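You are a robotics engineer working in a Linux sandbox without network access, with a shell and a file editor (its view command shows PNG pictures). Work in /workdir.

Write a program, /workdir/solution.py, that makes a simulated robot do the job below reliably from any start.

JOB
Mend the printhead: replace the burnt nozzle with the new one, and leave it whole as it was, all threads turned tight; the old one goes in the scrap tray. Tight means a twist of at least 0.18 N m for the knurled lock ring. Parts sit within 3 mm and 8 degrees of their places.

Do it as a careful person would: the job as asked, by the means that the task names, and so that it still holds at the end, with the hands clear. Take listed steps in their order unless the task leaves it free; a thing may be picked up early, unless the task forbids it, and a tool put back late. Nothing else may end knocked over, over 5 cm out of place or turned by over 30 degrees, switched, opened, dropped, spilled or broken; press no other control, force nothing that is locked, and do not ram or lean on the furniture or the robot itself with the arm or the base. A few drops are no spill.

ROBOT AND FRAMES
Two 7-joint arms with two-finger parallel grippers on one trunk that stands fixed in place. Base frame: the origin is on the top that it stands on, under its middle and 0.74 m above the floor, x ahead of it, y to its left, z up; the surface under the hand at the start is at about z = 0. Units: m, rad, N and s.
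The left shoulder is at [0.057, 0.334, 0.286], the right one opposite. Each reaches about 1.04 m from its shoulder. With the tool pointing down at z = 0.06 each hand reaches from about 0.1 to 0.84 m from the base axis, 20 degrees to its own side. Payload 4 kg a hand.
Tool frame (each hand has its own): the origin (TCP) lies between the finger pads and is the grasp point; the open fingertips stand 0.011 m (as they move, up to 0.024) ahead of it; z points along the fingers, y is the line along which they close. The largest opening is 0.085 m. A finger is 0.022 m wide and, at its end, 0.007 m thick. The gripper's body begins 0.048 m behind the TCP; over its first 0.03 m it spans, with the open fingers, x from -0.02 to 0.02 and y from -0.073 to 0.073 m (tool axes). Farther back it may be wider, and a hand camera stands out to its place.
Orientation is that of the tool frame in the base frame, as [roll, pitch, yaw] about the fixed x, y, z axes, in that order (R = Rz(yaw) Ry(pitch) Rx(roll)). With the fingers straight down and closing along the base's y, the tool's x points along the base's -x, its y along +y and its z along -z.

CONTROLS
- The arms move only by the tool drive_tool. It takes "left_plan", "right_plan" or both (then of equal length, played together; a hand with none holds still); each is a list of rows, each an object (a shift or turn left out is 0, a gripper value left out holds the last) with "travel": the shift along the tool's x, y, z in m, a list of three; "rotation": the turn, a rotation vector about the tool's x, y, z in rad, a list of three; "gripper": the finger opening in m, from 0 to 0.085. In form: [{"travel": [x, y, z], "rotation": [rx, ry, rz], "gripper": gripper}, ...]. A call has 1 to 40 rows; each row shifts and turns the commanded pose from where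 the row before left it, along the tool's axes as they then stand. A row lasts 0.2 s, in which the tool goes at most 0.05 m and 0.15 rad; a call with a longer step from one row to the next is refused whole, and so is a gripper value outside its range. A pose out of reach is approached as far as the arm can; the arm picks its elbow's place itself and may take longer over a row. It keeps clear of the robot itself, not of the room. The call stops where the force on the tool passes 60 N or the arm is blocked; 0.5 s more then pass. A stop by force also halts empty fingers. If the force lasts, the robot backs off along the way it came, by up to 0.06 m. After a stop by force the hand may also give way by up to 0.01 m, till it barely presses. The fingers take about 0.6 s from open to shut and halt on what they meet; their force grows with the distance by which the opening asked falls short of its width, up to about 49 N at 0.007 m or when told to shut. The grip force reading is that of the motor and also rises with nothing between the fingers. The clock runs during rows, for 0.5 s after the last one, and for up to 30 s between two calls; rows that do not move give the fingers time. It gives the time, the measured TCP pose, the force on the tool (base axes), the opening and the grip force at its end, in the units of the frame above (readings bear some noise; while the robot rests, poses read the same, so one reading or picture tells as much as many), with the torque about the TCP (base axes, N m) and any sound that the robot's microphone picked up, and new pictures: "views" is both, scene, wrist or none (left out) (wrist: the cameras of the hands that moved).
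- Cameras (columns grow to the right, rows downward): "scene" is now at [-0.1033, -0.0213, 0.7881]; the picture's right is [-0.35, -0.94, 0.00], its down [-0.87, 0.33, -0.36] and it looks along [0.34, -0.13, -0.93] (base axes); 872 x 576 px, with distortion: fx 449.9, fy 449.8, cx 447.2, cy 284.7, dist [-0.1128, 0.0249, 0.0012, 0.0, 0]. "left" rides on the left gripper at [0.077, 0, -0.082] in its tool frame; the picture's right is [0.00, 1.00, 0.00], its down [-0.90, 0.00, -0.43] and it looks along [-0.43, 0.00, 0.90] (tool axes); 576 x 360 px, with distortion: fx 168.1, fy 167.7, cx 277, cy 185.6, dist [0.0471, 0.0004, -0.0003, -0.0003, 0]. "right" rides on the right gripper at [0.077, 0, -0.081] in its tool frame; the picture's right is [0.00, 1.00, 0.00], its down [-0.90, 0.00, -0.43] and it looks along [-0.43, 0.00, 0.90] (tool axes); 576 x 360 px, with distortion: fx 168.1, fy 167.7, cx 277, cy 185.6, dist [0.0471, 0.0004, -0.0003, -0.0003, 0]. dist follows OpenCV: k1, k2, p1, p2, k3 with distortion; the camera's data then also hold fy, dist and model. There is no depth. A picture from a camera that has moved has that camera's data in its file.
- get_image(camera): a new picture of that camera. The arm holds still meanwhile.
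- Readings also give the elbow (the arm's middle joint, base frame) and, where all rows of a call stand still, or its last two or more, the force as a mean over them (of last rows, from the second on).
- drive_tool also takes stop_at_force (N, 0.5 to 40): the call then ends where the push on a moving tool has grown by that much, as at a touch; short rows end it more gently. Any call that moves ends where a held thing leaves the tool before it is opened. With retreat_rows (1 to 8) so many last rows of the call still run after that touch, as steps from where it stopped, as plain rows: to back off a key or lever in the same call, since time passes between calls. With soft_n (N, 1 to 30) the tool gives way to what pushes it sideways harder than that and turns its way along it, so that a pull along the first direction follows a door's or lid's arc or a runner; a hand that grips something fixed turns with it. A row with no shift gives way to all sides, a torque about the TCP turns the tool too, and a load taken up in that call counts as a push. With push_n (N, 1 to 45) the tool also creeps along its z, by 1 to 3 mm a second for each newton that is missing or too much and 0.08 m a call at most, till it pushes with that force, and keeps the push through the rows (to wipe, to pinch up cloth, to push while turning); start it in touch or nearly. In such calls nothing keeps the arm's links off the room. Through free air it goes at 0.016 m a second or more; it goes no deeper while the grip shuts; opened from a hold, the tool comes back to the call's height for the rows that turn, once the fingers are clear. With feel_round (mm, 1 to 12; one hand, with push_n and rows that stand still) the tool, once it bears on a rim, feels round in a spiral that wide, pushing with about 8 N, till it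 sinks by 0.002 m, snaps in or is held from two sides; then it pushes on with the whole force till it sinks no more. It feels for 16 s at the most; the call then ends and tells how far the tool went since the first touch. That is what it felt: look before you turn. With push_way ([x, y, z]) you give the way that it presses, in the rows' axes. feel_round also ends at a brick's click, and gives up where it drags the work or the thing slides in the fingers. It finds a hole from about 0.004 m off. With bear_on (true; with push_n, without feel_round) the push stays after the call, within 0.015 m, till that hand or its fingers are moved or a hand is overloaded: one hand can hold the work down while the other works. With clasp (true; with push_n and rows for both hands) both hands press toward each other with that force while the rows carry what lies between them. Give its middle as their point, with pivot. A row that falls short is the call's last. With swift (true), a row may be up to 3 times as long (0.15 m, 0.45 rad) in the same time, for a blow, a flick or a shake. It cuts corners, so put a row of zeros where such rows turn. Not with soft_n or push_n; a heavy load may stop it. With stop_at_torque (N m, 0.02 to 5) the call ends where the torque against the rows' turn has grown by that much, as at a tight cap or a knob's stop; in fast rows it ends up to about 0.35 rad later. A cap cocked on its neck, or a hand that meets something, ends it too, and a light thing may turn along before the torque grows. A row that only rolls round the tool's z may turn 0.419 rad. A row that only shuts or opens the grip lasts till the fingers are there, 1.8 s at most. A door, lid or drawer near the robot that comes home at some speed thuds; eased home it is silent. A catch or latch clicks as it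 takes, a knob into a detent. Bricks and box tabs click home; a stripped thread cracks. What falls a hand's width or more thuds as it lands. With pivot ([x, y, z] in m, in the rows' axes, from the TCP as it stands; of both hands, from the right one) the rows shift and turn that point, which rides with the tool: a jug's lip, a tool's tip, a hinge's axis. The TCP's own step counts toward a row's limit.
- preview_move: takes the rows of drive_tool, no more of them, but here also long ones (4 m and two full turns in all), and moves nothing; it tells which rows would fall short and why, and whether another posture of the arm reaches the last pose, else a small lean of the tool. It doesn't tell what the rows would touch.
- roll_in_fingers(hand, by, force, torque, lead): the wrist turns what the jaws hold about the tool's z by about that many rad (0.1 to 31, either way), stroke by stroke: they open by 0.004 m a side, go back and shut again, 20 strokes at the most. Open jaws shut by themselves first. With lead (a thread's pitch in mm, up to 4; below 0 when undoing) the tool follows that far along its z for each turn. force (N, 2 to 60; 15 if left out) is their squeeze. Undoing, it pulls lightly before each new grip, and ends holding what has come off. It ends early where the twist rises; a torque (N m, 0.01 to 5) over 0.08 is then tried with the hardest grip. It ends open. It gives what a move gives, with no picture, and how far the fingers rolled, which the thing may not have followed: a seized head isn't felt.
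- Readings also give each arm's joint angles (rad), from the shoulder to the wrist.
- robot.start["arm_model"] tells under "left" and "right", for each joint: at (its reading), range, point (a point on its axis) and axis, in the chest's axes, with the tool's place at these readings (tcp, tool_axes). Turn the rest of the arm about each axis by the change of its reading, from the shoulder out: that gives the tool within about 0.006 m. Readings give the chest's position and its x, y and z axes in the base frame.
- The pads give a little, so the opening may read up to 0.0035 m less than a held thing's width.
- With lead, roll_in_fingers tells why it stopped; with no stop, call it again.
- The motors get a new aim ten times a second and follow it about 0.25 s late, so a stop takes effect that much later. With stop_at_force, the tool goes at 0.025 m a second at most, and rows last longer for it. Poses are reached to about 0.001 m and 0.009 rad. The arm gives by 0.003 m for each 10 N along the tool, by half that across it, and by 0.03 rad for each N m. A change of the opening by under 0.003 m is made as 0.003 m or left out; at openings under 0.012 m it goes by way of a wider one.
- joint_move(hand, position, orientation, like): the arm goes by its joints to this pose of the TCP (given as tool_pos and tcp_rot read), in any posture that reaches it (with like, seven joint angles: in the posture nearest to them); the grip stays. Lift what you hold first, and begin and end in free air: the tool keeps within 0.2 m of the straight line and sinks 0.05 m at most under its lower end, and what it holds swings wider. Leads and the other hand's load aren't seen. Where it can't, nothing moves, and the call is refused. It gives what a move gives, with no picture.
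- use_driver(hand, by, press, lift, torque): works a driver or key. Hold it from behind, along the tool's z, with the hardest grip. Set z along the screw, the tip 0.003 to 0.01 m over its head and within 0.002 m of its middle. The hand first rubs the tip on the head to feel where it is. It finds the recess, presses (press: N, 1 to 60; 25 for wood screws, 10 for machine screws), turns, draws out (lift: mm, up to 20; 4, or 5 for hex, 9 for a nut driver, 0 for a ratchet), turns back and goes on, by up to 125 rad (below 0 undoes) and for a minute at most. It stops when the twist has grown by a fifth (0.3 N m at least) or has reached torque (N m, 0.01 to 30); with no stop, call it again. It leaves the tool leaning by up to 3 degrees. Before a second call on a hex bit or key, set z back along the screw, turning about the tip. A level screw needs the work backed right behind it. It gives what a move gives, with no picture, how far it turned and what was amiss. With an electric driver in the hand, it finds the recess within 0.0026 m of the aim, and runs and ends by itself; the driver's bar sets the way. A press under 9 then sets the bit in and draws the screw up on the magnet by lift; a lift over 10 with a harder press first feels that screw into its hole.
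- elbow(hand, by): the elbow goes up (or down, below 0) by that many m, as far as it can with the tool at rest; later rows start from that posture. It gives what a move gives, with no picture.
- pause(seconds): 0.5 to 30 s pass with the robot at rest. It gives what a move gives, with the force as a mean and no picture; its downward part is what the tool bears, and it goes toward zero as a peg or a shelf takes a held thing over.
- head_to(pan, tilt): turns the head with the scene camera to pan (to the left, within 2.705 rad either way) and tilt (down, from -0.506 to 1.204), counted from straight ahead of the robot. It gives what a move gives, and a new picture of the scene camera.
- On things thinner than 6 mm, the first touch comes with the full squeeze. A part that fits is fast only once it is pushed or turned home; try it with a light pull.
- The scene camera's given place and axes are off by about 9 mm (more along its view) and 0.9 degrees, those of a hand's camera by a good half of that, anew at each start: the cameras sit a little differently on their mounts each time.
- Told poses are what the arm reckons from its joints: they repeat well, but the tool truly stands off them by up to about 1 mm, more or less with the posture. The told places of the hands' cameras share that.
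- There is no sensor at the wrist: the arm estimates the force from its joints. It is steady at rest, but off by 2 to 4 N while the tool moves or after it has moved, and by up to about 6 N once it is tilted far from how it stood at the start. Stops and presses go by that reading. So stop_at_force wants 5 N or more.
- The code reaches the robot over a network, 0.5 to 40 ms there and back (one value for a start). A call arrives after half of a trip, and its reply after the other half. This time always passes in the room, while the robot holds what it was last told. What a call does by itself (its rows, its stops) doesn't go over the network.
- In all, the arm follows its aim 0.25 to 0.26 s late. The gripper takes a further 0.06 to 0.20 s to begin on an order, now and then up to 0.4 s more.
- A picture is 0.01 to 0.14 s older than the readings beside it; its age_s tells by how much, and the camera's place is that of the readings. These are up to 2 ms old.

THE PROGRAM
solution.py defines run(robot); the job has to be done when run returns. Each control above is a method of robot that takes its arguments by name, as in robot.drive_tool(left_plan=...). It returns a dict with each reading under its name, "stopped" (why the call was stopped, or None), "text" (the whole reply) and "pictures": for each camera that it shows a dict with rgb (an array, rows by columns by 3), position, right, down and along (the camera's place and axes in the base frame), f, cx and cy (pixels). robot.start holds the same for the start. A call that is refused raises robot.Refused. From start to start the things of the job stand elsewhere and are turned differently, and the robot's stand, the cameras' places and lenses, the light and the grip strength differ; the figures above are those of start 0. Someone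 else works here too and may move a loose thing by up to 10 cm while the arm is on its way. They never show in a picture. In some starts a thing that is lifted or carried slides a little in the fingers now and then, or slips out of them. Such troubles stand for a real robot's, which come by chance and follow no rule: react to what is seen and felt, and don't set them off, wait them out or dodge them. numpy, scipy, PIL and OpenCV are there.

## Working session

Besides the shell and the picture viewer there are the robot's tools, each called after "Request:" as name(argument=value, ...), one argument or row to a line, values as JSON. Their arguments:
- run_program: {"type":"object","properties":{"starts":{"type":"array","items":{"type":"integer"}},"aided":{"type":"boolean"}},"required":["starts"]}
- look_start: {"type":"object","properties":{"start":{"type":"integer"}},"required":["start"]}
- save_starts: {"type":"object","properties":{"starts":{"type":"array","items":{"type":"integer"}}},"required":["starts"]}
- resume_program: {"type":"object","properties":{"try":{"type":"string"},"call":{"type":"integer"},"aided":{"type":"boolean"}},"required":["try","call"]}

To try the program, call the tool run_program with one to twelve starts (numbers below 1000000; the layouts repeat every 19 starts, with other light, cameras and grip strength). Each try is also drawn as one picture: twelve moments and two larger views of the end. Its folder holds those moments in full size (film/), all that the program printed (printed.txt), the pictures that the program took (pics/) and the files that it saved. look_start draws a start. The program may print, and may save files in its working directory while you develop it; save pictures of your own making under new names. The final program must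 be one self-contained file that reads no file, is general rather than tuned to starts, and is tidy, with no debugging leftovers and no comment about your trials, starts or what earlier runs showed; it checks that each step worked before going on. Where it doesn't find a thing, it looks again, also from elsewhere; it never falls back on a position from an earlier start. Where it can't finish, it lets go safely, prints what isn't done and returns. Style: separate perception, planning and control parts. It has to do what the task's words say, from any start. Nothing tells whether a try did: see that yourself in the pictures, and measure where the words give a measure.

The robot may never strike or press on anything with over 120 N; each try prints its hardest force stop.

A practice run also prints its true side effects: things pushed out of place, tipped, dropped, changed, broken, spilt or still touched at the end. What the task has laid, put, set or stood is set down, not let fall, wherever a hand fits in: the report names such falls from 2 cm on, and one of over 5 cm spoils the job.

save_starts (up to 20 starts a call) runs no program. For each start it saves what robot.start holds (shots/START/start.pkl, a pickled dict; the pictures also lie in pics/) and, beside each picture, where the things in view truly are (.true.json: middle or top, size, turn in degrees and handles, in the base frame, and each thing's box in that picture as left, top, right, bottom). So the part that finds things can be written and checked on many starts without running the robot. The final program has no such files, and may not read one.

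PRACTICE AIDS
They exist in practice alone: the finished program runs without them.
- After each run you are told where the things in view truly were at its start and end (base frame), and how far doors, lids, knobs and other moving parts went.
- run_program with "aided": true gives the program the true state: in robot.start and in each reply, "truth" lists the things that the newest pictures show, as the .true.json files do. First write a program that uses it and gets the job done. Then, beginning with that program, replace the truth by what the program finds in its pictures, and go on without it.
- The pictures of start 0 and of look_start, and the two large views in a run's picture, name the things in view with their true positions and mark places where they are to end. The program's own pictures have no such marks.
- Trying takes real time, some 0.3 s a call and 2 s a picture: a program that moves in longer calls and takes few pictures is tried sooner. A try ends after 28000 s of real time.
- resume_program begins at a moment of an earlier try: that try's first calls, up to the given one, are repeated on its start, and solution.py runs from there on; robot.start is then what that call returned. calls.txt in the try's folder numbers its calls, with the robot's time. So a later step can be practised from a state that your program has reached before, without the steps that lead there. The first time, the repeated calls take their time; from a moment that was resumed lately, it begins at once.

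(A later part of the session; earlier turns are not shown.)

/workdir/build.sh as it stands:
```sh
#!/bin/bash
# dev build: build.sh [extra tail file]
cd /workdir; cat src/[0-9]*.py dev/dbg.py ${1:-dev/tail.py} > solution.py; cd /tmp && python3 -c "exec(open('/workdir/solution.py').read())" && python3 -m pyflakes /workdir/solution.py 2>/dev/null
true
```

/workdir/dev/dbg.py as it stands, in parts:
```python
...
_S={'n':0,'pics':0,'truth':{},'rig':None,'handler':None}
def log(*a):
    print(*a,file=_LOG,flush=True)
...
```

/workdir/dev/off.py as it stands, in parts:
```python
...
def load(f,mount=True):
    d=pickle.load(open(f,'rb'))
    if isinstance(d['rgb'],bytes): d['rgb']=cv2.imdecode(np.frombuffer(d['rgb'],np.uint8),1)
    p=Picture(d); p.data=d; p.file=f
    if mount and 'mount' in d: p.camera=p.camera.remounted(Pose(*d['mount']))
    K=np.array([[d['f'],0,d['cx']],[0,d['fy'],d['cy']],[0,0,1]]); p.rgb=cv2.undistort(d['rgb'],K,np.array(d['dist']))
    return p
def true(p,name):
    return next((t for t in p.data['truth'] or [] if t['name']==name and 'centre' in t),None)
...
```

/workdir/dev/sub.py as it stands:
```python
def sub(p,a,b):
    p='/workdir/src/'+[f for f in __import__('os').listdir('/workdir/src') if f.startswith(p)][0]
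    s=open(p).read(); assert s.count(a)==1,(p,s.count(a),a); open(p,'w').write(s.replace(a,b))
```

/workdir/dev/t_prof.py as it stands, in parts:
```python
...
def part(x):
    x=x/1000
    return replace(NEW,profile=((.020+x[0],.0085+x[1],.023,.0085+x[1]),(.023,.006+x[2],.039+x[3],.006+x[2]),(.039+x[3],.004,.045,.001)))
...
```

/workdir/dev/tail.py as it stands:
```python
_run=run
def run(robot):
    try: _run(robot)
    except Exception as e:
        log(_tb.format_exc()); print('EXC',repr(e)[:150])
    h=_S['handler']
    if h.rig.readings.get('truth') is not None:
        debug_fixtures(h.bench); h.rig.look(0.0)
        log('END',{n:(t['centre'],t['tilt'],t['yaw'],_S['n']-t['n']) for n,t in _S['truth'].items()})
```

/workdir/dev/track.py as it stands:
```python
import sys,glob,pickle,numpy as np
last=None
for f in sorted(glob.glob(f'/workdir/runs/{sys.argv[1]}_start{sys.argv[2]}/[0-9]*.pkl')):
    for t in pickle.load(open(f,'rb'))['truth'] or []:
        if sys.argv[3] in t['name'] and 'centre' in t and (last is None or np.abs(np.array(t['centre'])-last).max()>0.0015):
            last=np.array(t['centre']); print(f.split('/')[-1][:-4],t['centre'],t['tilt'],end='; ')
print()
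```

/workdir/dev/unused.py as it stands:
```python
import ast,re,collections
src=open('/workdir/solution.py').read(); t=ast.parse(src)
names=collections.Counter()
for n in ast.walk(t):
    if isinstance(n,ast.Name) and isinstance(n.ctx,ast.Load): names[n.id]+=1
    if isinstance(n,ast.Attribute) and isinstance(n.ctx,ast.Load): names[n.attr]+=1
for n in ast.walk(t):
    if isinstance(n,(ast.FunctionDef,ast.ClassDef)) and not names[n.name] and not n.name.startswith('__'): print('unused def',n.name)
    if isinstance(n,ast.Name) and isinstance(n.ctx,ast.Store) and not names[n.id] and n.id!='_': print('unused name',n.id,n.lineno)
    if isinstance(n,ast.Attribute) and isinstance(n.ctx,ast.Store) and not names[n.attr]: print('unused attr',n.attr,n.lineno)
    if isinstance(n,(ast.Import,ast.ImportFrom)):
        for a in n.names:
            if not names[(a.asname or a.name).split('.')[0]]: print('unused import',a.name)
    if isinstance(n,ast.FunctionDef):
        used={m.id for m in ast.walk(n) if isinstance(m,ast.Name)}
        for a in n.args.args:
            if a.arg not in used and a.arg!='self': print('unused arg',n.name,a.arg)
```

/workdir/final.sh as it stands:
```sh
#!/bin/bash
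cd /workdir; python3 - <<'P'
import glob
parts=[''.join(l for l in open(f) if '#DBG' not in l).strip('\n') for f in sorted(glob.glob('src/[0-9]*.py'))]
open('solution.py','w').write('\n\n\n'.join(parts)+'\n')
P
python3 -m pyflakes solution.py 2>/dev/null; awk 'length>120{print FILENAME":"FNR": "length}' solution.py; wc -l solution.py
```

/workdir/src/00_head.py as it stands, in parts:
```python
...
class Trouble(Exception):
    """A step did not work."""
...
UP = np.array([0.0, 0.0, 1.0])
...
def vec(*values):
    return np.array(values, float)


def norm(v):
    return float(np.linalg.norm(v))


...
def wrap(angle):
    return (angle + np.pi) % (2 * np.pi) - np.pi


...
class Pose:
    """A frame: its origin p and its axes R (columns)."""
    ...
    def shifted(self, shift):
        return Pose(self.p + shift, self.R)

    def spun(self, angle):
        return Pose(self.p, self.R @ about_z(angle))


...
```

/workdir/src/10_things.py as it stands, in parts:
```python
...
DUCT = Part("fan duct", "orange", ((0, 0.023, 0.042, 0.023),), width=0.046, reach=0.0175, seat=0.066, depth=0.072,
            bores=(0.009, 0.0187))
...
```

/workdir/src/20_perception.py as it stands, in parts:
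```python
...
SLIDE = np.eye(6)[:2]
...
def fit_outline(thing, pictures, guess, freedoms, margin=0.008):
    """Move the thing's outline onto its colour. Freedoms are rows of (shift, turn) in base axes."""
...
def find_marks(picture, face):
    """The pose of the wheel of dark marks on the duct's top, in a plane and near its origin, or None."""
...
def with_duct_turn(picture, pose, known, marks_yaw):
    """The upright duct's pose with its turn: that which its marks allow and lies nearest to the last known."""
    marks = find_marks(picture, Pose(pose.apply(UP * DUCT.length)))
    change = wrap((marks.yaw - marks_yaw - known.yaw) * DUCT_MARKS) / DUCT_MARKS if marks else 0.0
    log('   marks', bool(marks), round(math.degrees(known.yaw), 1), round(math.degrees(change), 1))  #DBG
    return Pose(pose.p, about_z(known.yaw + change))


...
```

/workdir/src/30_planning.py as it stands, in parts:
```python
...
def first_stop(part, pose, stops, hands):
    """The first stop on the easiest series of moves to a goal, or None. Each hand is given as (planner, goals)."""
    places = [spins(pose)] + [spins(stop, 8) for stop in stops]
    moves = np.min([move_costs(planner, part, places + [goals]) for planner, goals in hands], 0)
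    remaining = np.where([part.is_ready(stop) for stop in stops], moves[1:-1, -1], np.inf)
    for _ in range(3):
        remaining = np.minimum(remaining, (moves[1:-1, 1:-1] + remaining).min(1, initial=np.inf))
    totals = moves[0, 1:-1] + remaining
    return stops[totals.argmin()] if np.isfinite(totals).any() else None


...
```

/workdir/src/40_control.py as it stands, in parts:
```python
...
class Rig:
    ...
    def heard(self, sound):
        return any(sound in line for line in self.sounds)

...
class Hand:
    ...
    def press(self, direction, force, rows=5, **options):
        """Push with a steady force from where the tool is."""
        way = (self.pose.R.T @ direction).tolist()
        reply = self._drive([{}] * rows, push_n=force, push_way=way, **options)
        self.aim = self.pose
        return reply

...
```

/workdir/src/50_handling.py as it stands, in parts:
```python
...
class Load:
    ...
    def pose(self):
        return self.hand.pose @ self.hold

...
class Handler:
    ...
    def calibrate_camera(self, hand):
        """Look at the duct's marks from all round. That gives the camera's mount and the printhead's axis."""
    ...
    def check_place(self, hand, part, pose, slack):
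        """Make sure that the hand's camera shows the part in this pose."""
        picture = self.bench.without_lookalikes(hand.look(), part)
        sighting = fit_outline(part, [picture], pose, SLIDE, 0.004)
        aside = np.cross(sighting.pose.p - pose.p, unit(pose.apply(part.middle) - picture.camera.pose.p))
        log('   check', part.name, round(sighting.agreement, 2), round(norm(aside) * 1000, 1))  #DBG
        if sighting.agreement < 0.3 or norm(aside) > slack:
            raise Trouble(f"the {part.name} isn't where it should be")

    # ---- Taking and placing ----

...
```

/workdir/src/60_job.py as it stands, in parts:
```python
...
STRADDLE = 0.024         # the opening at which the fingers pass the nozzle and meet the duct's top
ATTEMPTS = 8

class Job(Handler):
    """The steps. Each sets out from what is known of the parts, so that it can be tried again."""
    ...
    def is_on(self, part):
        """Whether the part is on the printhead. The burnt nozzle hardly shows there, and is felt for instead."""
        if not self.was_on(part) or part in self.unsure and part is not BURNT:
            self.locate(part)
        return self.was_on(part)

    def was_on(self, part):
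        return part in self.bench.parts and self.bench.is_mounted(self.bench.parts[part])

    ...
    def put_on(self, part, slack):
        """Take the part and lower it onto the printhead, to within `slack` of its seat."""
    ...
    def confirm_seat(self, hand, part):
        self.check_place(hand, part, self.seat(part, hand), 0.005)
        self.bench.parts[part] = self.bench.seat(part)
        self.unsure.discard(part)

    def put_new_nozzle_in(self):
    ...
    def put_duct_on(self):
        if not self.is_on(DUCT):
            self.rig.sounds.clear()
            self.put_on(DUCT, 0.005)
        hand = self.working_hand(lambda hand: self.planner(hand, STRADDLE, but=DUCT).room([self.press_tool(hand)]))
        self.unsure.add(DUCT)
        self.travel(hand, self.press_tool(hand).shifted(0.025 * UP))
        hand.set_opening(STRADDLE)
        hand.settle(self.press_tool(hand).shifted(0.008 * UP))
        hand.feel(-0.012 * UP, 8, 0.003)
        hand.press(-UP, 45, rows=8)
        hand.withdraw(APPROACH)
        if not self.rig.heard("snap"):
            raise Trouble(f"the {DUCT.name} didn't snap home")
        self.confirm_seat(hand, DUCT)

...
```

```bash
cd /workdir && sed -n '/STEP take the fan/,/STEP unscrew/p;/STEP press the fan/,$p' runs/032_start50/log.txt | grep -v -E "picture|   pose|fixture|facing|wheel|FIXTURE" | cut -c1-215 | head -50; python3 dev/track.py 032 50 "fan duct" | cut -c1-120 | tail -12; dev/T 032 78 "STEP take the fan" "END" | grep -A12 TROUBLE | head -20
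```

```text
STEP take the fan duct off
GRASP fan duct [('left', 0.12), ('right', 0.12)] (array([ 0.,  0., 39.]), 0)
  #40 99.9 drive l n1  p 0.2773 0.2371 0.0887 r [-3.138, -0.001, 1.965] F [-0.4, -1.6, 1.9] w 0.0665 g 0.0 q7 -1.819  
  #41 104.7 drive l n21  p 0.3400 0.1165 0.1449 r [-3.14, 0.003, -0.522] F [0.6, 0.8, 0.1] w 0.0665 g 0.1 q7 -0.066  
  #42 105.4 drive l n1  p 0.3387 0.1166 0.1407 r [-3.14, 0.005, -0.52] F [-0.4, -1.0, 1.5] w 0.0665 g 0.1 q7 -0.068  
  #43 107.7 drive l n9 {'stop_at_force': 9} p 0.3392 0.1164 0.1044 r [-3.14, 0.003, -0.52] F [-0.1, -0.5, 1.6] w 0.0665 g 0.0 q7 -0.033  
  #44 108.8 drive l n1  p 0.3389 0.1158 0.1056 r [-3.142, 0.003, -0.522] F [-0.5, -2.0, 1.6] w 0.0455 g 43.5 q7 -0.031  
  #45 112.0 drive l n13  p 0.3392 0.1164 0.1806 r [-3.142, 0.002, -0.518] F [0.0, -0.6, -1.3] w 0.0455 g 43.4 q7 -0.075 HOLDERR [ 0.6 -0.1 -0. ] tilt 0/0 ['heard: pop']
  #46 114.8 drive l n11  p 0.1992 0.0562 0.0751 r [-3.138, 0.003, -1.044] F [0.2, -1.3, 0.8] w 0.0455 g 44.0 q7 -0.113 HOLDERR [ 1.2 -0.  -0.5] tilt 0/0 
  #48 115.7 drive l n2  p 0.2003 0.0563 0.0670 r [-3.138, 0.005, -1.042] F [0.5, -1.3, 2.4] w 0.0455 g 43.9 q7 -0.113 HOLDERR [ 1.2  0.1 -0.6] tilt 0/0 
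  #49 118.7 drive l n12 {'stop_at_force': 8} p 0.2003 0.0553 0.0394 r [3.141, 0.002, -1.044] F [-0.3, -0.8, 2.4] w 0.0455 g 44.4 q7 -0.119 HOLDERR [ 1.2  0.  -0.2] tilt 0/0 ['stopped in row 12 (left hand): TOUCH']
LOWERED fan duct [ 0.3 -0.9 -0.2]
  #50 119.6 drive l n1  p 0.2003 0.0563 0.0392 r [3.141, 0.002, -1.044] F [-0.3, -0.9, 2.0] w 0.0665 g 0.1 q7 -0.119  
  #51 120.7 drive l n3  p 0.2005 0.0562 0.0799 r [3.141, 0.002, -1.044] F [-0.6, 0.3, -1.0] w 0.0665 g 0.0 q7 -0.108  
STEP unscrew the lock ring
STEP press the fan duct home
  #180 520.8 drive r n18  p 0.2040 0.0514 0.0761 r [3.14, 0.002, -0.787] F [1.5, 0.2, 0.0] w 0.0444 g 0.0 q7 -1.817  
  #181 521.8 drive r n1  p 0.2039 0.0515 0.0772 r [3.14, 0.002, -0.785] F [1.5, 0.3, -0.3] w 0.0605 g 0.1 q7 -1.817  
  #183 525.3 drive r n15  p 0.2039 0.0586 0.0764 r [-3.142, -0.005, 0.789] F [2.2, -0.2, -0.6] w 0.0605 g 0.1 q7 -0.634  
  #185 531.7 drive r n29  p 0.1973 0.0514 0.0765 r [3.138, 0.003, -2.354] F [0.6, -0.2, -0.2] w 0.0605 g 0.1 q7 1.841  
  #186 534.4 elbow r n0 {'by': 0.3} p 0.1973 0.0515 0.0767 r [3.14, 0.003, -2.354] F [0.4, 0.0, 0.3] w 0.0605 g 0.0 q7 2.627  ['right hand out of reach, approached as far as the arm can: row 1']
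   marks True -29.9 0.1
LOCATED fan duct 0.2017 0.0549 0.0210 tilt 0.0 head 0 | true [0.201, 0.054, 0.021] 0 -120.0 age 0 err [0.7 0.9 0. ]
GRASP fan duct [('left', 0.12), ('right', 0.18)] (array([ 0.,  0., 39.]), 0)
  #188 535.9 drive r n1  p 0.1973 0.0515 0.0766 r [3.14, 0.003, -2.354] F [0.4, -0.1, 0.4] w 0.0665 g 0.0 q7 2.625  
  #189 541.8 drive r n27  p 0.2013 0.0547 0.0792 r [-3.14, -0.002, 1.053] F [0.3, 0.4, -0.3] w 0.0665 g 0.1 q7 0.417  
  #190 543.1 elbow r n0 {'by': 0.3} p 0.2015 0.0551 0.0795 r [-3.138, -0.003, 1.055] F [0.3, 1.2, 0.9] w 0.0665 g 0.0 q7 0.23  ['right hand out of reach, approached as far as the arm can: row 1']
  #191 544.1 drive r n2  p 0.2013 0.0552 0.0743 r [-3.14, -0.002, 1.055] F [0.1, 0.6, 1.6] w 0.0665 g 0.1 q7 0.234  
  #192 546.4 drive r n9 {'stop_at_force': 9} p 0.2022 0.0548 0.0390 r [-3.14, -0.002, 1.055] F [1.3, -1.0, 0.3] w 0.0665 g 0.1 q7 0.278  
   check fan duct 0.91 0.6
  #194 547.4 drive r n1  p 0.2020 0.0548 0.0389 r [-3.138, -0.002, 1.055] F [1.1, -1.1, 0.9] w 0.046 g 44.0 q7 0.278  
  #195 549.5 drive r n8  p 0.2017 0.0543 0.0689 r [-3.14, -0.003, 1.055] F [0.1, -0.4, -1.1] w 0.046 g 43.4 q7 0.234 HOLDERR [-0.5 -0.4 -0. ] tilt 0/0 
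  #196 552.7 drive r n13  p 0.3416 0.1155 0.1841 r [-3.141, -0.003, 1.578] F [0.6, -0.9, -0.5] w 0.0455 g 43.1 q7 0.759 HOLDERR [-0.4 -0.6 -0.8] tilt 0/0 
  #198 553.6 drive r n2  p 0.3398 0.1156 0.1769 r [3.14, -0.003, 1.578] F [1.7, -0.3, 0.1] w 0.0455 g 43.8 q7 0.759 HOLDERR [-0.5 -0.8 -1. ] tilt 0/0 
  #199 559.5 drive r n27 {'stop_at_force': 8} p 0.3406 0.1160 0.1055 r [3.14, -0.003, 1.578] F [0.6, -1.8, 2.0] w 0.0455 g 43.0 q7 0.796 HOLDERR [-0.9 -0.6 -0.4] tilt 0/0 ['stopped in row 26 (right hand): TOUCH']
LOWERED fan duct [-0.1  0.3  0.6]
  #200 560.4 drive r n1  p 0.3406 0.1160 0.1054 r [3.14, -0.003, 1.578] F [0.8, -1.5, 1.0] w 0.0665 g 0.1 q7 0.796  
  #201 561.5 drive r n3  p 0.3398 0.1166 0.1457 r [3.14, -0.005, 1.578] F [1.0, 0.0, -1.8] w 0.0665 g 0.0 q7 0.77  
   check fan duct 0.9 1.1
  #203 563.3 drive r n6  p 0.3412 0.1163 0.1567 r [-3.14, -0.002, 1.004] F [0.9, -0.5, -1.1] w 0.0665 g 0.2 q7 0.281  
  #204 564.5 elbow r n0 {'by': 0.3} p 0.3410 0.1164 0.1566 r [-3.138, -0.002, 1.006] F [0.7, -0.3, -0.6] w 0.0665 g 0.0 q7 0.18  ['right hand out of reach, approached as far as the arm can: row 1']
  #205 565.6 drive r n1  p 0.3410 0.1164 0.1566 r [-3.138, -0.002, 1.006] F [0.8, -0.3, -0.6] w 0.0244 g 0.0 q7 0.182  
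  #206 566.3 drive r n1  p 0.3404 0.1159 0.1436 r [-3.138, 0.0, 1.006] F [0.9, 0.0, 0.2] w 0.0244 g 0.1 q7 0.185  
  #207 567.1 drive r n1  p 0.3411 0.1159 0.1401 r [-3.138, 0.0, 1.006] F [0.6, -0.8, 0.9] w 0.0244 g 0.1 q7 0.187  
  #208 568.7 drive r n4 {'stop_at_force': 8} p 0.3416 0.1155 0.1333 r [-3.14, 0.0, 1.004] F [1.8, -1.2, 1.2] w 0.0244 g 0.1 q7 0.188  ['stopped in row 4 (right hand): TOUCH']
  #209 570.8 drive r n8 {'push_n': 45, 'push_way': [-0.0, 0.002, 1.0]} p 0.3419 0.1152 0.1323 r [-3.142, -0.003, 1.004] F [-5.6, -13.8, 44.7] w 0.0237 g 10.0 q7 0.185  ['heard: snap']
  #210 572.0 drive r n3  p 0.3403 0.1155 0.1324 r [-3.142, 0.003, 1.002] F [2.1, 0.0, 0.9] w 0.0239 g 0.0 q7 0.176  ['stopped in row 2 (right hand): the held thing left the tool']
  #211 573.1 drive r n3  p 0.3425 0.1147 0.1721 r [-3.139, 0.0, 1.003] F [1.1, 0.6, -1.3] w 0.0239 g 0.0 q7 0.164  
   check fan duct 0.92 2.2
STEP take the hands clear
005_overviews [0.34, 0.115, 0.087] 0; 047_lower [0.2, 0.055, 0.057] 0; 073_lower [0.201, 0.054, 0.021] 0; 197_lower [0.3
TROUBLE the right hand did not get there: stopped in row 11 right hand: the held thing left the tool; the commanded pose is now th
L 0.141 0.276 0.028 tilt 11.6 head 161 T10 a0 [ 0.4 2. -0.2]
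L 0.148 0.066 0.021 tilt 0.0 head 0 T0 a0 [-0.1 1.3 0. ]
L 0.309 0.207 0.006 tilt 0.0 head 0 T0 a0 [ 0.3 1.2 -0.5]
L 0.337 -0.061 0.008 tilt 98.0 head -30 T98 a0 [0.7 2.6 0.5]
L 0.337 -0.061 0.008 tilt 98.0 head -30 T98 a0 [0.4 2.1 0.5]
G [left inf right inf] None
SWEEP left 0.065 [ 0.337 -0.062 0.024] [ 0.277 -0.062 0.024] [ 0. 0. -1.]
L 0.275 -0.064 0.008 tilt 98.0 head -26 T98 a0 [-0.7 0.8 0.5]
G [left 2.24 right 2.22] [-20. 0. 36.] 90
 check 0.79 0.5
LOWERED [ 0.6 -0.3 -1.4]
L 0.284 -0.173 0.008 tilt 98.0 head -153 T98 a0 [-2. 0.7 -3.5]
```

```bash
cd /workdir && python3 - <<'E'
import glob,pickle,re,collections
for f in sorted(glob.glob('runs/032_start50/*.pkl'))[-6:]:
    d=pickle.load(open(f,'rb')); print(f[-22:],[(t['centre'],t['tilt'],t['yaw']) for t in d['truth'] if t['name']=='fan duct' and 'centre' in t])
c=collections.Counter(); lat=[]
for f in glob.glob('runs/0[23]*_start*/log.txt'):
    s=open(f).read(); m=re.search(r"END .*'fan duct': \(\[[^\]]*0.087\], \d+, (-?[\d.]+)",s)
    p=re.search(r"'push_n': 45.*? F \[([^\]]*)\]",s)
    if m and p: c[float(m[1])]+=1; lat.append((round(sum(float(x)**2 for x in p[1].split(',')[:2])**.5),float(m[1])))
print(sorted(c.items())); print(sorted(lat)[-12:], sorted(lat)[len(lat)//2])
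E
```

```text
t50/187_look_round.pkl [([0.201, 0.054, 0.021], 0, -120.0)]
50/193_check_place.pkl [([0.201, 0.054, 0.021], 0, -120.0)]
_start50/197_lower.pkl [([0.341, 0.115, 0.167], 0, -95.0)]
50/202_check_place.pkl [([0.34, 0.115, 0.088], 0, -96.0)]
50/212_check_place.pkl [([0.34, 0.115, 0.087], 0, -95.0)]
32_start50/214_run.pkl [([0.34, 0.115, 0.087], 0, -95.0)]
[(-95.0, 1), (-91.0, 8), (-90.0, 32), (-89.0, 15), (-88.0, 1), (-59.0, 1), (-28.0, 1), (-27.0, 1), (120.0, 2)]
[(16, -90.0), (16, -90.0), (16, -90.0), (16, -89.0), (16, -89.0), (16, -89.0), (16, -89.0), (16, -27.0), (16, 120.0), (17, -90.0), (17, -89.0), (17, -89.0)] (14, -90.0)
```

```bash
cd /workdir && python3 - <<'E'
exec(open('dev/sub.py').read())
sub('50','''        """Make sure that the hand's camera shows the part in this pose."""''','''        """Make sure that the hand's camera shows the part in this pose. Returns the picture."""''')
sub('50','''            raise Trouble(f"the {part.name} isn't where it should be")
''','''            raise Trouble(f"the {part.name} isn't where it should be")
        return picture
''')
sub('60','''        self.check_place(hand, part, self.seat(part, hand), 0.005)
        self.bench.parts[part] = self.bench.seat(part)
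        self.unsure.discard(part)
''','''        picture, seat = self.check_place(hand, part, self.seat(part, hand), 0.005), self.bench.seat(part)
        self.bench.parts[part] = with_duct_turn(picture, seat, seat, self.marks_yaw) if part is DUCT else seat
        self.unsure.discard(part)
''')
sub('60','''        if not self.is_on(DUCT):
            self.rig.sounds.clear()
            self.put_on(DUCT, 0.005)
''','''        for _ in range(3):
            if not self.is_on(DUCT) or abs(self.bench.parts[DUCT].yaw) > DUCT_ASKEW:
                self.rig.sounds.clear()
                self.put_on(DUCT, 0.005)
''')
sub('60','''ATTEMPTS = 8''','''DUCT_ASKEW = 0.07        # rad; a duct that is turned more than this from how it sat is put on anew
ATTEMPTS = 8''')
E
cat > dev/t_turn.py <<'E'
exec(open('/workdir/dev/off.py').read())
def log(*a): pass
errs=[]; miss=0
for d in sorted(glob.glob('runs/02[2-9]_start*')+glob.glob('runs/032_start*')):
    fs=sorted(glob.glob(d+'/*check_place.pkl'))[-2:]; cal=sorted(glob.glob(d+'/*calibrate_camera.pkl'))
    if not cal or len(fs)<2: continue
    p=load(cal[-1]); t=true(p,'fan duct')
    if not t: continue
    seat=Pose(vec(*t['centre'][:2],DUCT.seat)); m=find_marks(p,fit_outline(DUCT,[p],seat,SLIDE,0.02).pose.shifted(UP*DUCT.length))
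    for f in fs:
        p=load(f); t=true(p,'fan duct')
        if not m or not t or abs(t['centre'][2]-0.087)>0.003: continue
        y=with_duct_turn(p,seat,seat,m.yaw).yaw
        if y==0: miss+=1
        else: errs.append(math.degrees(wrap((y-math.radians(t['yaw']+90))*12)/12))
print(len(errs),'missed',miss,'mean',np.mean(errs).round(2),'max',np.abs(errs).max().round(2))
E
OMP_NUM_THREADS=1 python3 dev/t_turn.py
cat dev/tail.py > dev/tail_turn.py; cat >> dev/tail_turn.py <<'E'
# practice only: the duct goes on 11 degrees askew at first
_goals=Job.seat_goals
def _askew(self,part,hand):
    g=_goals(self,part,hand)
    if part is DUCT and not self.was_on(DUCT) and not _S.get('once'):
        if self.load: _S['once']=1
        return [q.spun(0.2) for q in g]
    return g
Job.seat_goals=_askew
E
./build.sh dev/tail_turn.py
```

```text
108 missed 0 mean -0.03 max 1.28
```

Request:
run_program(
  starts=[50,64],
  aided=true,
)

```text
start 50: the program ran to its end; ended at 611 s after 226 calls; force stops 0; side effects: none; picture: runs/033_start50/film.png
truly, at the start (base frame, m): new nozzle middle [0.284, 0.236, 0.023], turned 79.0 degrees; knurled lock ring middle [0.34, 0.115, 0.094], turned -90.0 degrees; fan duct middle [0.34, 0.115, 0.087], turned -90.0 degrees; burnt nozzle middle [0.34, 0.115, 0.097], turned -90.0 degrees; scrap tray top [0.34, -0.125, 0.004], turned -90.0 degrees; printhead leaflet middle [0.565, 0.113, 0.133], turned -89.0 degrees; nozzle holder middle [0.32, 0.305, 0.014], turned -90.0 degrees; scrap tray middle [0.34, -0.125, 0.013], turned -90.0 degrees
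truly, at the end (base frame, m): new nozzle middle [0.34, 0.115, 0.097], turned 65.0 degrees; fan duct middle [0.34, 0.115, 0.087], turned -89.0 degrees; burnt nozzle middle [0.338, -0.132, 0.012], turned -169.0 degrees; scrap tray top [0.34, -0.125, 0.004], turned -90.0 degrees; nozzle holder middle [0.32, 0.305, 0.014], turned -90.0 degrees; printhead leaflet middle [0.565, 0.113, 0.133], turned -89.0 degrees; scrap tray middle [0.34, -0.125, 0.013], turned -90.0 degrees
Done.

start 64: the program ran to its end; ended at 569 s after 210 calls; force stops 1, the hardest at 62 N; side effects: none; picture: runs/033_start64/film.png
truly, at the start (base frame, m): new nozzle middle [0.205, 0.293, 0.023], turned -159.0 degrees; fan duct middle [0.19, 0.015, 0.087], turned -90.0 degrees; burnt nozzle middle [0.19, 0.015, 0.097], turned -90.0 degrees; scrap tray top [0.19, -0.225, 0.004], turned -90.0 degrees; printhead leaflet middle [0.448, -0.069, 0.133], turned -90.0 degrees; scrap tray middle [0.19, -0.225, 0.013], turned -90.0 degrees; nozzle holder middle [0.17, 0.205, 0.014], turned -90.0 degrees
truly, at the end (base frame, m): new nozzle middle [0.19, 0.015, 0.097], turned -173.0 degrees; knurled lock ring middle [0.19, 0.015, 0.094], turned -133.0 degrees; fan duct middle [0.19, 0.015, 0.087], turned -89.0 degrees; burnt nozzle middle [0.197, -0.229, 0.012], turned -99.0 degrees; scrap tray top [0.19, -0.225, 0.004], turned -90.0 degrees; scrap tray middle [0.19, -0.225, 0.013], turned -90.0 degrees; printhead leaflet middle [0.448, -0.069, 0.133], turned -90.0 degrees; nozzle holder middle [0.17, 0.205, 0.014], turned -90.0 degrees
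Done.
```

```bash
cd /workdir; sed -n '/STEP press the fan/,$p' runs/033_start64/log.txt | grep -v -E "picture|   pose|fixture|facing|wheel|FIXTURE|^END" | tail -26 | cut -c1-260; grep -n -i -E "60 N|blocked|passed|force on" runs/033_start64/log.txt | cut -c1-330
```

```text
GRASP fan duct [('left', 0.24), ('right', 0.24)] (array([ 0.,  0., 39.]), 0)
  #188 534.8 drive r n3  p 0.1904 0.0150 0.1450 r [3.141, 0.0, 1.241] F [1.5, -0.4, -0.4] w 0.0664 g 0.0 q7 0.141  
  #189 535.7 drive r n2  p 0.1903 0.0148 0.1407 r [-3.142, 0.0, 1.243] F [1.4, -1.2, -0.6] w 0.0664 g 0.1 q7 0.145  
  #190 538.0 drive r n9 {'stop_at_force': 9} p 0.1908 0.0148 0.1048 r [-3.142, 0.0, 1.243] F [2.1, -0.6, -0.5] w 0.0664 g 0.1 q7 0.166  
  #191 539.1 drive r n1  p 0.1904 0.0149 0.1049 r [-3.14, 0.002, 1.243] F [0.3, -0.5, -0.5] w 0.0455 g 46.9 q7 0.166  
  #192 542.3 drive r n13  p 0.1906 0.0154 0.1805 r [-3.142, 0.0, 1.243] F [1.8, -0.4, -1.8] w 0.0455 g 46.9 q7 0.113 HOLDERR [-0.6  0.5 -1.4] tilt 0/0 
  #193 543.2 drive r n2  p 0.1908 0.0152 0.1843 r [-3.141, 0.0, 1.06] F [1.4, 0.5, -1.8] w 0.0455 g 46.7 q7 -0.038 HOLDERR [-0.4  0.3 -1.6] tilt 0/0 
  #195 544.0 drive r n1  p 0.1911 0.0150 0.1796 r [-3.141, 0.002, 1.061] F [1.9, 1.0, -1.5] w 0.0455 g 46.0 q7 -0.035 HOLDERR [-0.3 -0.1 -1.3] tilt 0/0 
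  #196 544.7 drive r n1  p 0.1897 0.0149 0.1773 r [-3.141, 0.002, 1.061] F [1.8, 0.6, -1.0] w 0.0455 g 46.8 q7 -0.037 HOLDERR [-0.1  0.2 -1.6] tilt 0/0 
  #197 550.5 drive r n27 {'stop_at_force': 8} p 0.1900 0.0147 0.1049 r [-3.141, 0.0, 1.061] F [2.0, -0.9, 1.5] w 0.0455 g 46.7 q7 0.01 HOLDERR [-0.1 -0.1 -1. ] tilt 0/0 ['stopped in row 26 (right hand): TOUCH']
LOWERED fan duct [-0.  -0.2  0. ]
  #198 551.4 drive r n1  p 0.1900 0.0146 0.1048 r [-3.141, 0.0, 1.061] F [2.0, -0.9, 0.8] w 0.0664 g 0.1 q7 0.01  
  #199 552.5 drive r n3  p 0.1896 0.0148 0.1450 r [-3.141, -0.002, 1.063] F [1.5, -2.1, 0.0] w 0.0664 g 0.0 q7 -0.024  
   check fan duct 0.9 0.9
   marks True 0.0 1.4
  #201 553.5 drive r n2  p 0.1894 0.0158 0.1561 r [-3.141, 0.0, 1.204] F [1.6, -1.1, -0.2] w 0.0664 g 0.1 q7 0.089  
  #202 555.1 drive r n1  p 0.1893 0.0160 0.1563 r [-3.141, 0.0, 1.204] F [1.8, -1.2, -0.3] w 0.0244 g 0.1 q7 0.089  
  #203 555.8 drive r n1  p 0.1895 0.0154 0.1433 r [-3.141, 0.0, 1.204] F [1.2, -0.6, -0.6] w 0.0244 g 0.0 q7 0.096  
  #204 556.5 drive r n1  p 0.1907 0.0152 0.1402 r [-3.141, 0.0, 1.204] F [1.4, -0.2, -0.3] w 0.0244 g 0.2 q7 0.101  
  #205 558.0 drive r n4 {'stop_at_force': 8} p 0.1909 0.0152 0.1331 r [-3.141, 0.0, 1.204] F [0.9, -0.9, 0.6] w 0.0244 g 0.1 q7 0.105  ['stopped in row 4 (right hand): TOUCH']
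  #206 559.8 drive r n8 {'push_n': 45, 'push_way': [0.0, 0.001, 1.0]} p 0.1917 0.0153 0.1322 r [-3.14, 0.002, 1.203] F [1.7, -1.7, 0.5] w 0.0244 g 0.0 q7 0.103  ['heard: snap', 'stops so far: 1, the hardest at 62 N', 'stopped in row 7 (right hand): the force o
  #207 560.9 drive r n3  p 0.1909 0.0153 0.1722 r [-3.14, 0.0, 1.203] F [1.7, -0.5, -0.3] w 0.0244 g 0.0 q7 0.077  ['stops so far: 1, the hardest at 62 N']
   check fan duct 0.92 2.2
   marks True 0.0 1.3
STEP take the hands clear
  #209 567.7 drive r n31  p 0.3798 -0.3900 0.3253 r [-3.138, -0.004, -0.187] F [0.0, -0.8, -1.0] w 0.0244 g 0.1 q7 0.049  ['stops so far: 1, the hardest at 62 N']
291:  #206 559.8 drive r n8 {'push_n': 45, 'push_way': [0.0, 0.001, 1.0]} p 0.1917 0.0153 0.1322 r [-3.14, 0.002, 1.203] F [1.7, -1.7, 0.5] w 0.0244 g 0.0 q7 0.103  ['heard: snap', 'stops so far: 1, the hardest at 62 N', 'stopped in row 7 (right hand): the force on the tool passed its limit at 62 N (the readings are from after t
```

```bash
cd /workdir && grep -h "'push_n': 45" runs/02[2-9]_start*/log.txt runs/03*_start*/log.txt | sed -E "s/.* F \[([^]]*)\].* g [0-9.]+ q7 [-0-9.]+ +/\1 /" | python3 -c "
import sys,numpy as np,collections
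F=[];c=collections.Counter()
for l in sys.stdin:
    a=l.replace(',',' ').split(); F.append([float(x) for x in a[:3]]); c[' '.join(a[3:])[:80]]+=1
F=np.array(F); n=np.linalg.norm(F,axis=1); print(len(F),np.percentile(n,[0,50,90,100]).round(1),c)"
```

```text
56 [ 2.5 47.2 48.5 50.2] Counter({"['heard: snap']": 55, "['heard: snap' 'stops so far: 1 the hardest at 62 N' 'stopped in row 7 (right ha": 1})
```

```bash
cd /workdir && python3 - <<'E'
exec(open('dev/sub.py').read())
sub('60','''        hand.press(-UP, 45, rows=8)
''','''        for force in (25, 35, 45):
            hand.press(-UP, force, rows=8)
            if self.rig.heard("snap"):
                break
''')
E
./build.sh; sed -n '/def put_duct_on/,/def clear_hands/p' src/60_job.py
```

```text
    def put_duct_on(self):
        for _ in range(3):
            if not self.is_on(DUCT) or abs(self.bench.parts[DUCT].yaw) > DUCT_ASKEW:
                self.rig.sounds.clear()
                self.put_on(DUCT, 0.005)
        hand = self.working_hand(lambda hand: self.planner(hand, STRADDLE, but=DUCT).room([self.press_tool(hand)]))
        self.unsure.add(DUCT)
        self.travel(hand, self.press_tool(hand).shifted(0.025 * UP))
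        hand.set_opening(STRADDLE)
        hand.settle(self.press_tool(hand).shifted(0.008 * UP))
        hand.feel(-0.012 * UP, 8, 0.003)
        for force in (25, 35, 45):
            hand.press(-UP, force, rows=8)
            if self.rig.heard("snap"):
                break
        hand.withdraw(APPROACH)
        if not self.rig.heard("snap"):
            raise Trouble(f"the {DUCT.name} didn't snap home")
        self.confirm_seat(hand, DUCT)

    def clear_hands(self):
```

Request:
run_program(
  starts=[64,73,74,75,81,83],
  aided=true,
)

```text
start 64: the program ran to its end; ended at 550 s after 199 calls; force stops 0; side effects: none; picture: runs/034_start64/film.png
truly, at the start (base frame, m): new nozzle middle [0.205, 0.293, 0.023], turned -159.0 degrees; fan duct middle [0.19, 0.015, 0.087], turned -90.0 degrees; burnt nozzle middle [0.19, 0.015, 0.097], turned -90.0 degrees; scrap tray top [0.19, -0.225, 0.004], turned -90.0 degrees; printhead leaflet middle [0.448, -0.069, 0.133], turned -90.0 degrees; scrap tray middle [0.19, -0.225, 0.013], turned -90.0 degrees; nozzle holder middle [0.17, 0.205, 0.014], turned -90.0 degrees
truly, at the end (base frame, m): new nozzle middle [0.19, 0.015, 0.097], turned -174.0 degrees; knurled lock ring middle [0.19, 0.015, 0.094], turned -134.0 degrees; fan duct middle [0.19, 0.015, 0.087], turned -89.0 degrees; burnt nozzle middle [0.194, -0.236, 0.012], turned -123.0 degrees; scrap tray top [0.19, -0.225, 0.004], turned -90.0 degrees; scrap tray middle [0.19, -0.225, 0.013], turned -90.0 degrees; printhead leaflet middle [0.448, -0.069, 0.133], turned -90.0 degrees; nozzle holder middle [0.17, 0.205, 0.014], turned -90.0 degrees
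Done.

start 73: the program ran to its end; ended at 564 s after 210 calls; force stops 0; side effects: none; picture: runs/034_start73/film.png
truly, at the start (base frame, m): new nozzle middle [0.214, 0.116, 0.031], turned 39.0 degrees; fan duct middle [0.34, -0.035, 0.087], turned -90.0 degrees; burnt nozzle middle [0.34, -0.035, 0.097], turned -90.0 degrees; scrap tray top [0.34, -0.275, 0.004], turned -90.0 degrees; scrap tray middle [0.34, -0.275, 0.013], turned -90.0 degrees; nozzle holder middle [0.225, 0.082, 0.014], turned -65.0 degrees; printhead leaflet middle [0.583, -0.037, 0.133], turned -107.0 degrees
truly, at the end (base frame, m): new nozzle middle [0.34, -0.035, 0.097], turned 22.0 degrees; knurled lock ring middle [0.34, -0.035, 0.094], turned -119.0 degrees; fan duct middle [0.34, -0.035, 0.087], turned -91.0 degrees; burnt nozzle middle [0.351, -0.276, 0.012], turned -172.0 degrees; scrap tray top [0.34, -0.276, 0.004], turned -90.0 degrees; scrap tray middle [0.34, -0.276, 0.013], turned -90.0 degrees
Done.

start 74: the program ran to its end; ended at 554 s after 202 calls; force stops 0; side effects: none; picture: runs/034_start74/film.png
truly, at the start (base frame, m): new nozzle middle [0.063, 0.104, 0.023], turned 150.0 degrees; fan duct middle [0.29, 0.115, 0.087], turned -90.0 degrees; burnt nozzle middle [0.29, 0.115, 0.097], turned -90.0 degrees; scrap tray top [0.29, -0.125, 0.004], turned -90.0 degrees; printhead leaflet middle [0.53, 0.07, 0.133], turned -70.0 degrees; scrap tray middle [0.29, -0.125, 0.013], turned -90.0 degrees; nozzle holder middle [0.27, 0.305, 0.014], turned -90.0 degrees
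truly, at the end (base frame, m): new nozzle middle [0.29, 0.115, 0.097], turned 120.0 degrees; knurled lock ring middle [0.29, 0.115, 0.094], turned -147.0 degrees; fan duct middle [0.29, 0.115, 0.087], turned -89.0 degrees; burnt nozzle middle [0.293, -0.127, 0.012], turned -146.0 degrees; scrap tray top [0.29, -0.125, 0.004], turned -90.0 degrees; nozzle holder middle [0.27, 0.305, 0.014], turned -90.0 degrees; scrap tray middle [0.29, -0.125, 0.013], turned -90.0 degrees; printhead leaflet middle [0.53, 0.07, 0.133], turned -70.0 degrees
Done.

start 75: the program ran to its end; ended at 543 s after 208 calls; force stops 0; side effects: none; picture: runs/034_start75/film.png
truly, at the start (base frame, m): new nozzle middle [0.158, 0.343, 0.023], turned 46.0 degrees; knurled lock ring middle [0.29, 0.065, 0.094], turned -90.0 degrees; fan duct middle [0.29, 0.065, 0.087], turned -90.0 degrees; burnt nozzle middle [0.29, 0.065, 0.097], turned -90.0 degrees; scrap tray top [0.29, -0.175, 0.004], turned -90.0 degrees; printhead leaflet middle [0.486, 0.157, 0.133], turned -99.0 degrees; scrap tray middle [0.29, -0.175, 0.013], turned -90.0 degrees; nozzle holder middle [0.27, 0.255, 0.014], turned -90.0 degrees
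truly, at the end (base frame, m): new nozzle middle [0.29, 0.065, 0.097], turned 106.0 degrees; knurled lock ring middle [0.29, 0.065, 0.094], turned -147.0 degrees; fan duct middle [0.29, 0.065, 0.087], turned -90.0 degrees; burnt nozzle middle [0.293, -0.179, 0.012], turned -144.0 degrees; scrap tray top [0.29, -0.175, 0.004], turned -90.0 degrees; printhead leaflet middle [0.486, 0.157, 0.133], turned -99.0 degrees; nozzle holder middle [0.27, 0.255, 0.014], turned -90.0 degrees; scrap tray middle [0.29, -0.175, 0.013], turned -90.0 degrees
Done.

start 81: the program ran to its end; ended at 611 s after 214 calls; force stops 0; side effects: none; picture: runs/034_start81/film.png
truly, at the start (base frame, m): new nozzle middle [0.115, 0.053, 0.023], turned 105.0 degrees; knurled lock ring middle [0.29, -0.085, 0.094], turned -90.0 degrees; fan duct middle [0.29, -0.085, 0.087], turned -90.0 degrees; burnt nozzle middle [0.29, -0.085, 0.097], turned -90.0 degrees; scrap tray top [0.29, -0.325, 0.004], turned -90.0 degrees; printhead leaflet middle [0.511, -0.163, 0.133], turned -87.0 degrees; scrap tray middle [0.29, -0.325, 0.013], turned -90.0 degrees; nozzle holder middle [0.27, 0.105, 0.014], turned -90.0 degrees
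truly, at the end (base frame, m): new nozzle middle [0.29, -0.085, 0.097], turned 77.0 degrees; knurled lock ring middle [0.29, -0.085, 0.094], turned -137.0 degrees; fan duct middle [0.29, -0.085, 0.087], turned -90.0 degrees; burnt nozzle middle [0.293, -0.317, 0.012], turned -35.0 degrees; scrap tray top [0.29, -0.326, 0.004], turned -90.0 degrees; scrap tray middle [0.29, -0.326, 0.013], turned -90.0 degrees; printhead leaflet middle [0.511, -0.163, 0.133], turned -87.0 degrees; nozzle holder middle [0.27, 0.105, 0.014], turned -90.0 degrees
Done.

start 83: the program ran to its end; ended at 567 s after 195 calls; force stops 0; side effects: none; picture: runs/034_start83/film.png
truly, at the start (base frame, m): new nozzle middle [0.205, 0.293, 0.023], turned -159.0 degrees; knurled lock ring middle [0.19, 0.015, 0.094], turned -90.0 degrees; fan duct middle [0.19, 0.015, 0.087], turned -90.0 degrees; burnt nozzle middle [0.19, 0.015, 0.097], turned -90.0 degrees; scrap tray top [0.19, -0.225, 0.004], turned -90.0 degrees; printhead leaflet middle [0.448, -0.069, 0.133], turned -90.0 degrees; nozzle holder middle [0.17, 0.205, 0.014], turned -90.0 degrees; scrap tray middle [0.19, -0.225, 0.013], turned -90.0 degrees
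truly, at the end (base frame, m): new nozzle middle [0.19, 0.015, 0.097], turned -159.0 degrees; knurled lock ring middle [0.19, 0.015, 0.094], turned -161.0 degrees; fan duct middle [0.19, 0.015, 0.087], turned -90.0 degrees; burnt nozzle middle [0.191, -0.224, 0.012], turned -100.0 degrees; scrap tray top [0.19, -0.225, 0.004], turned -90.0 degrees; scrap tray middle [0.19, -0.225, 0.013], turned -90.0 degrees; printhead leaflet middle [0.448, -0.069, 0.133], turned -90.0 degrees; nozzle holder middle [0.17, 0.205, 0.014], turned -90.0 degrees
Done.
```

```bash
cd /workdir && grep -E "'push_n': (25|35|45)|^TIGHT" runs/034_start*/log.txt | sed -E "s/runs.034_//; s/log.txt: *//; s/'push_way.*\} p/ p/; s/ r \[[^]]*\]//; s/ w 0.* q7 [-0-9.]+//" | cut -c1-170; grep -h -B2 "^TIGHT" runs/034_start73/log.txt | cut -c1-520
```

```text
start64/TIGHT the twist at the wrist rose to the torque asked for 18.919999999999998
start64/#195 540.7 drive r n8 {'push_n': 25,  p 0.1903 0.0155 0.1317 F [-0.8, -6.4, 23.3]  ['heard: snap']
start73/TIGHT the twist at the wrist rose to the torque asked for 18.919999999999998
start73/#204 553.0 drive l n8 {'push_n': 25,  p 0.3411 -0.0369 0.1332 F [-2.2, 1.9, 25.7]  
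start73/#205 555.1 drive l n8 {'push_n': 35,  p 0.3410 -0.0362 0.1325 F [-5.6, 6.7, 35.5]  ['heard: snap']
start74/TIGHT the twist at the wrist rose to the torque asked for 18.868
start74/#198 545.3 drive r n8 {'push_n': 25,  p 0.2901 0.1144 0.1323 F [-3.2, -8.3, 25.5]  ['heard: snap']
start75/TIGHT the twist at the wrist rose to the torque asked for 18.903
start75/#203 534.5 drive r n8 {'push_n': 25,  p 0.2909 0.0636 0.1326 F [-3.5, -7.0, 24.7]  ['heard: snap']
start81/TIGHT the twist at the wrist rose to the torque asked for 18.903
start81/#209 600.9 drive l n8 {'push_n': 25,  p 0.2895 -0.0854 0.1328 F [0.9, 3.2, 24.5]  
start81/#210 603.0 drive l n8 {'push_n': 35,  p 0.2900 -0.0847 0.1319 F [-1.5, 8.7, 34.9]  ['heard: snap']
start83/TIGHT the twist at the wrist rose to the torque asked for 19.339
start83/#191 558.0 drive r n8 {'push_n': 25,  p 0.1915 0.0154 0.1324 F [-3.3, -6.5, 26.1]  ['heard: snap']
  #171 503.9 roll_ l n0 {'by': 4.0, 'lead': 1.0, 'force': 15, 'torque': 0.4} p 0.3400 -0.0354 0.1160 r [3.138, -0.007, -0.819] F [1.9, -0.8, -1.0] w 0.0444 g 0.0 q7 -0.241  ['fingers rolled: 2.932', 'strokes: 3', 'stopped: the twist at the wrist rose to the torque asked for']
  #172 505.0 drive l n3  p 0.3403 -0.0352 0.1560 r [3.138, -0.009, -0.819] F [2.2, -1.1, -0.9] w 0.0444 g 0.0 q7 -0.225  
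TIGHT the twist at the wrist rose to the torque asked for 18.919999999999998
```

```bash
cd /workdir && ./final.sh && python3 dev/unused.py; wc solution.py; python3 -c "import ast;ast.parse(open('solution.py').read())"; grep -n -i -E "open\(|truth|debug|pickle|imwrite|start [0-9]|trial|earlier run" solution.py
```

```text
1879 solution.py
unused arg drag_starts _
unused def run
 1879  9858 87805 solution.py
```

```bash
cd /workdir && cat final.sh; ls; ls src; wc -l src/*
```

```text
#!/bin/bash
cd /workdir; python3 - <<'P'
import glob
parts=[''.join(l for l in open(f) if '#DBG' not in l).strip('\n') for f in sorted(glob.glob('src/[0-9]*.py'))]
open('solution.py','w').write('\n\n\n'.join(parts)+'\n')
P
python3 -m pyflakes solution.py 2>/dev/null; awk 'length>120{print FILENAME":"FNR": "length}' solution.py; wc -l solution.py
build.sh
dev
final.sh
lib_dev.py
mont.py
pics
runs
shots
solution.py
src
src_bak_022
src_bak_028
src_bak_031
start0
00_head.py
10_things.py
20_perception.py
30_planning.py
40_control.py
50_handling.py
60_job.py
  167 src/00_head.py
  142 src/10_things.py
  360 src/20_perception.py
  450 src/30_planning.py
  148 src/40_control.py
  426 src/50_handling.py
  202 src/60_job.py
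 1895 total
```

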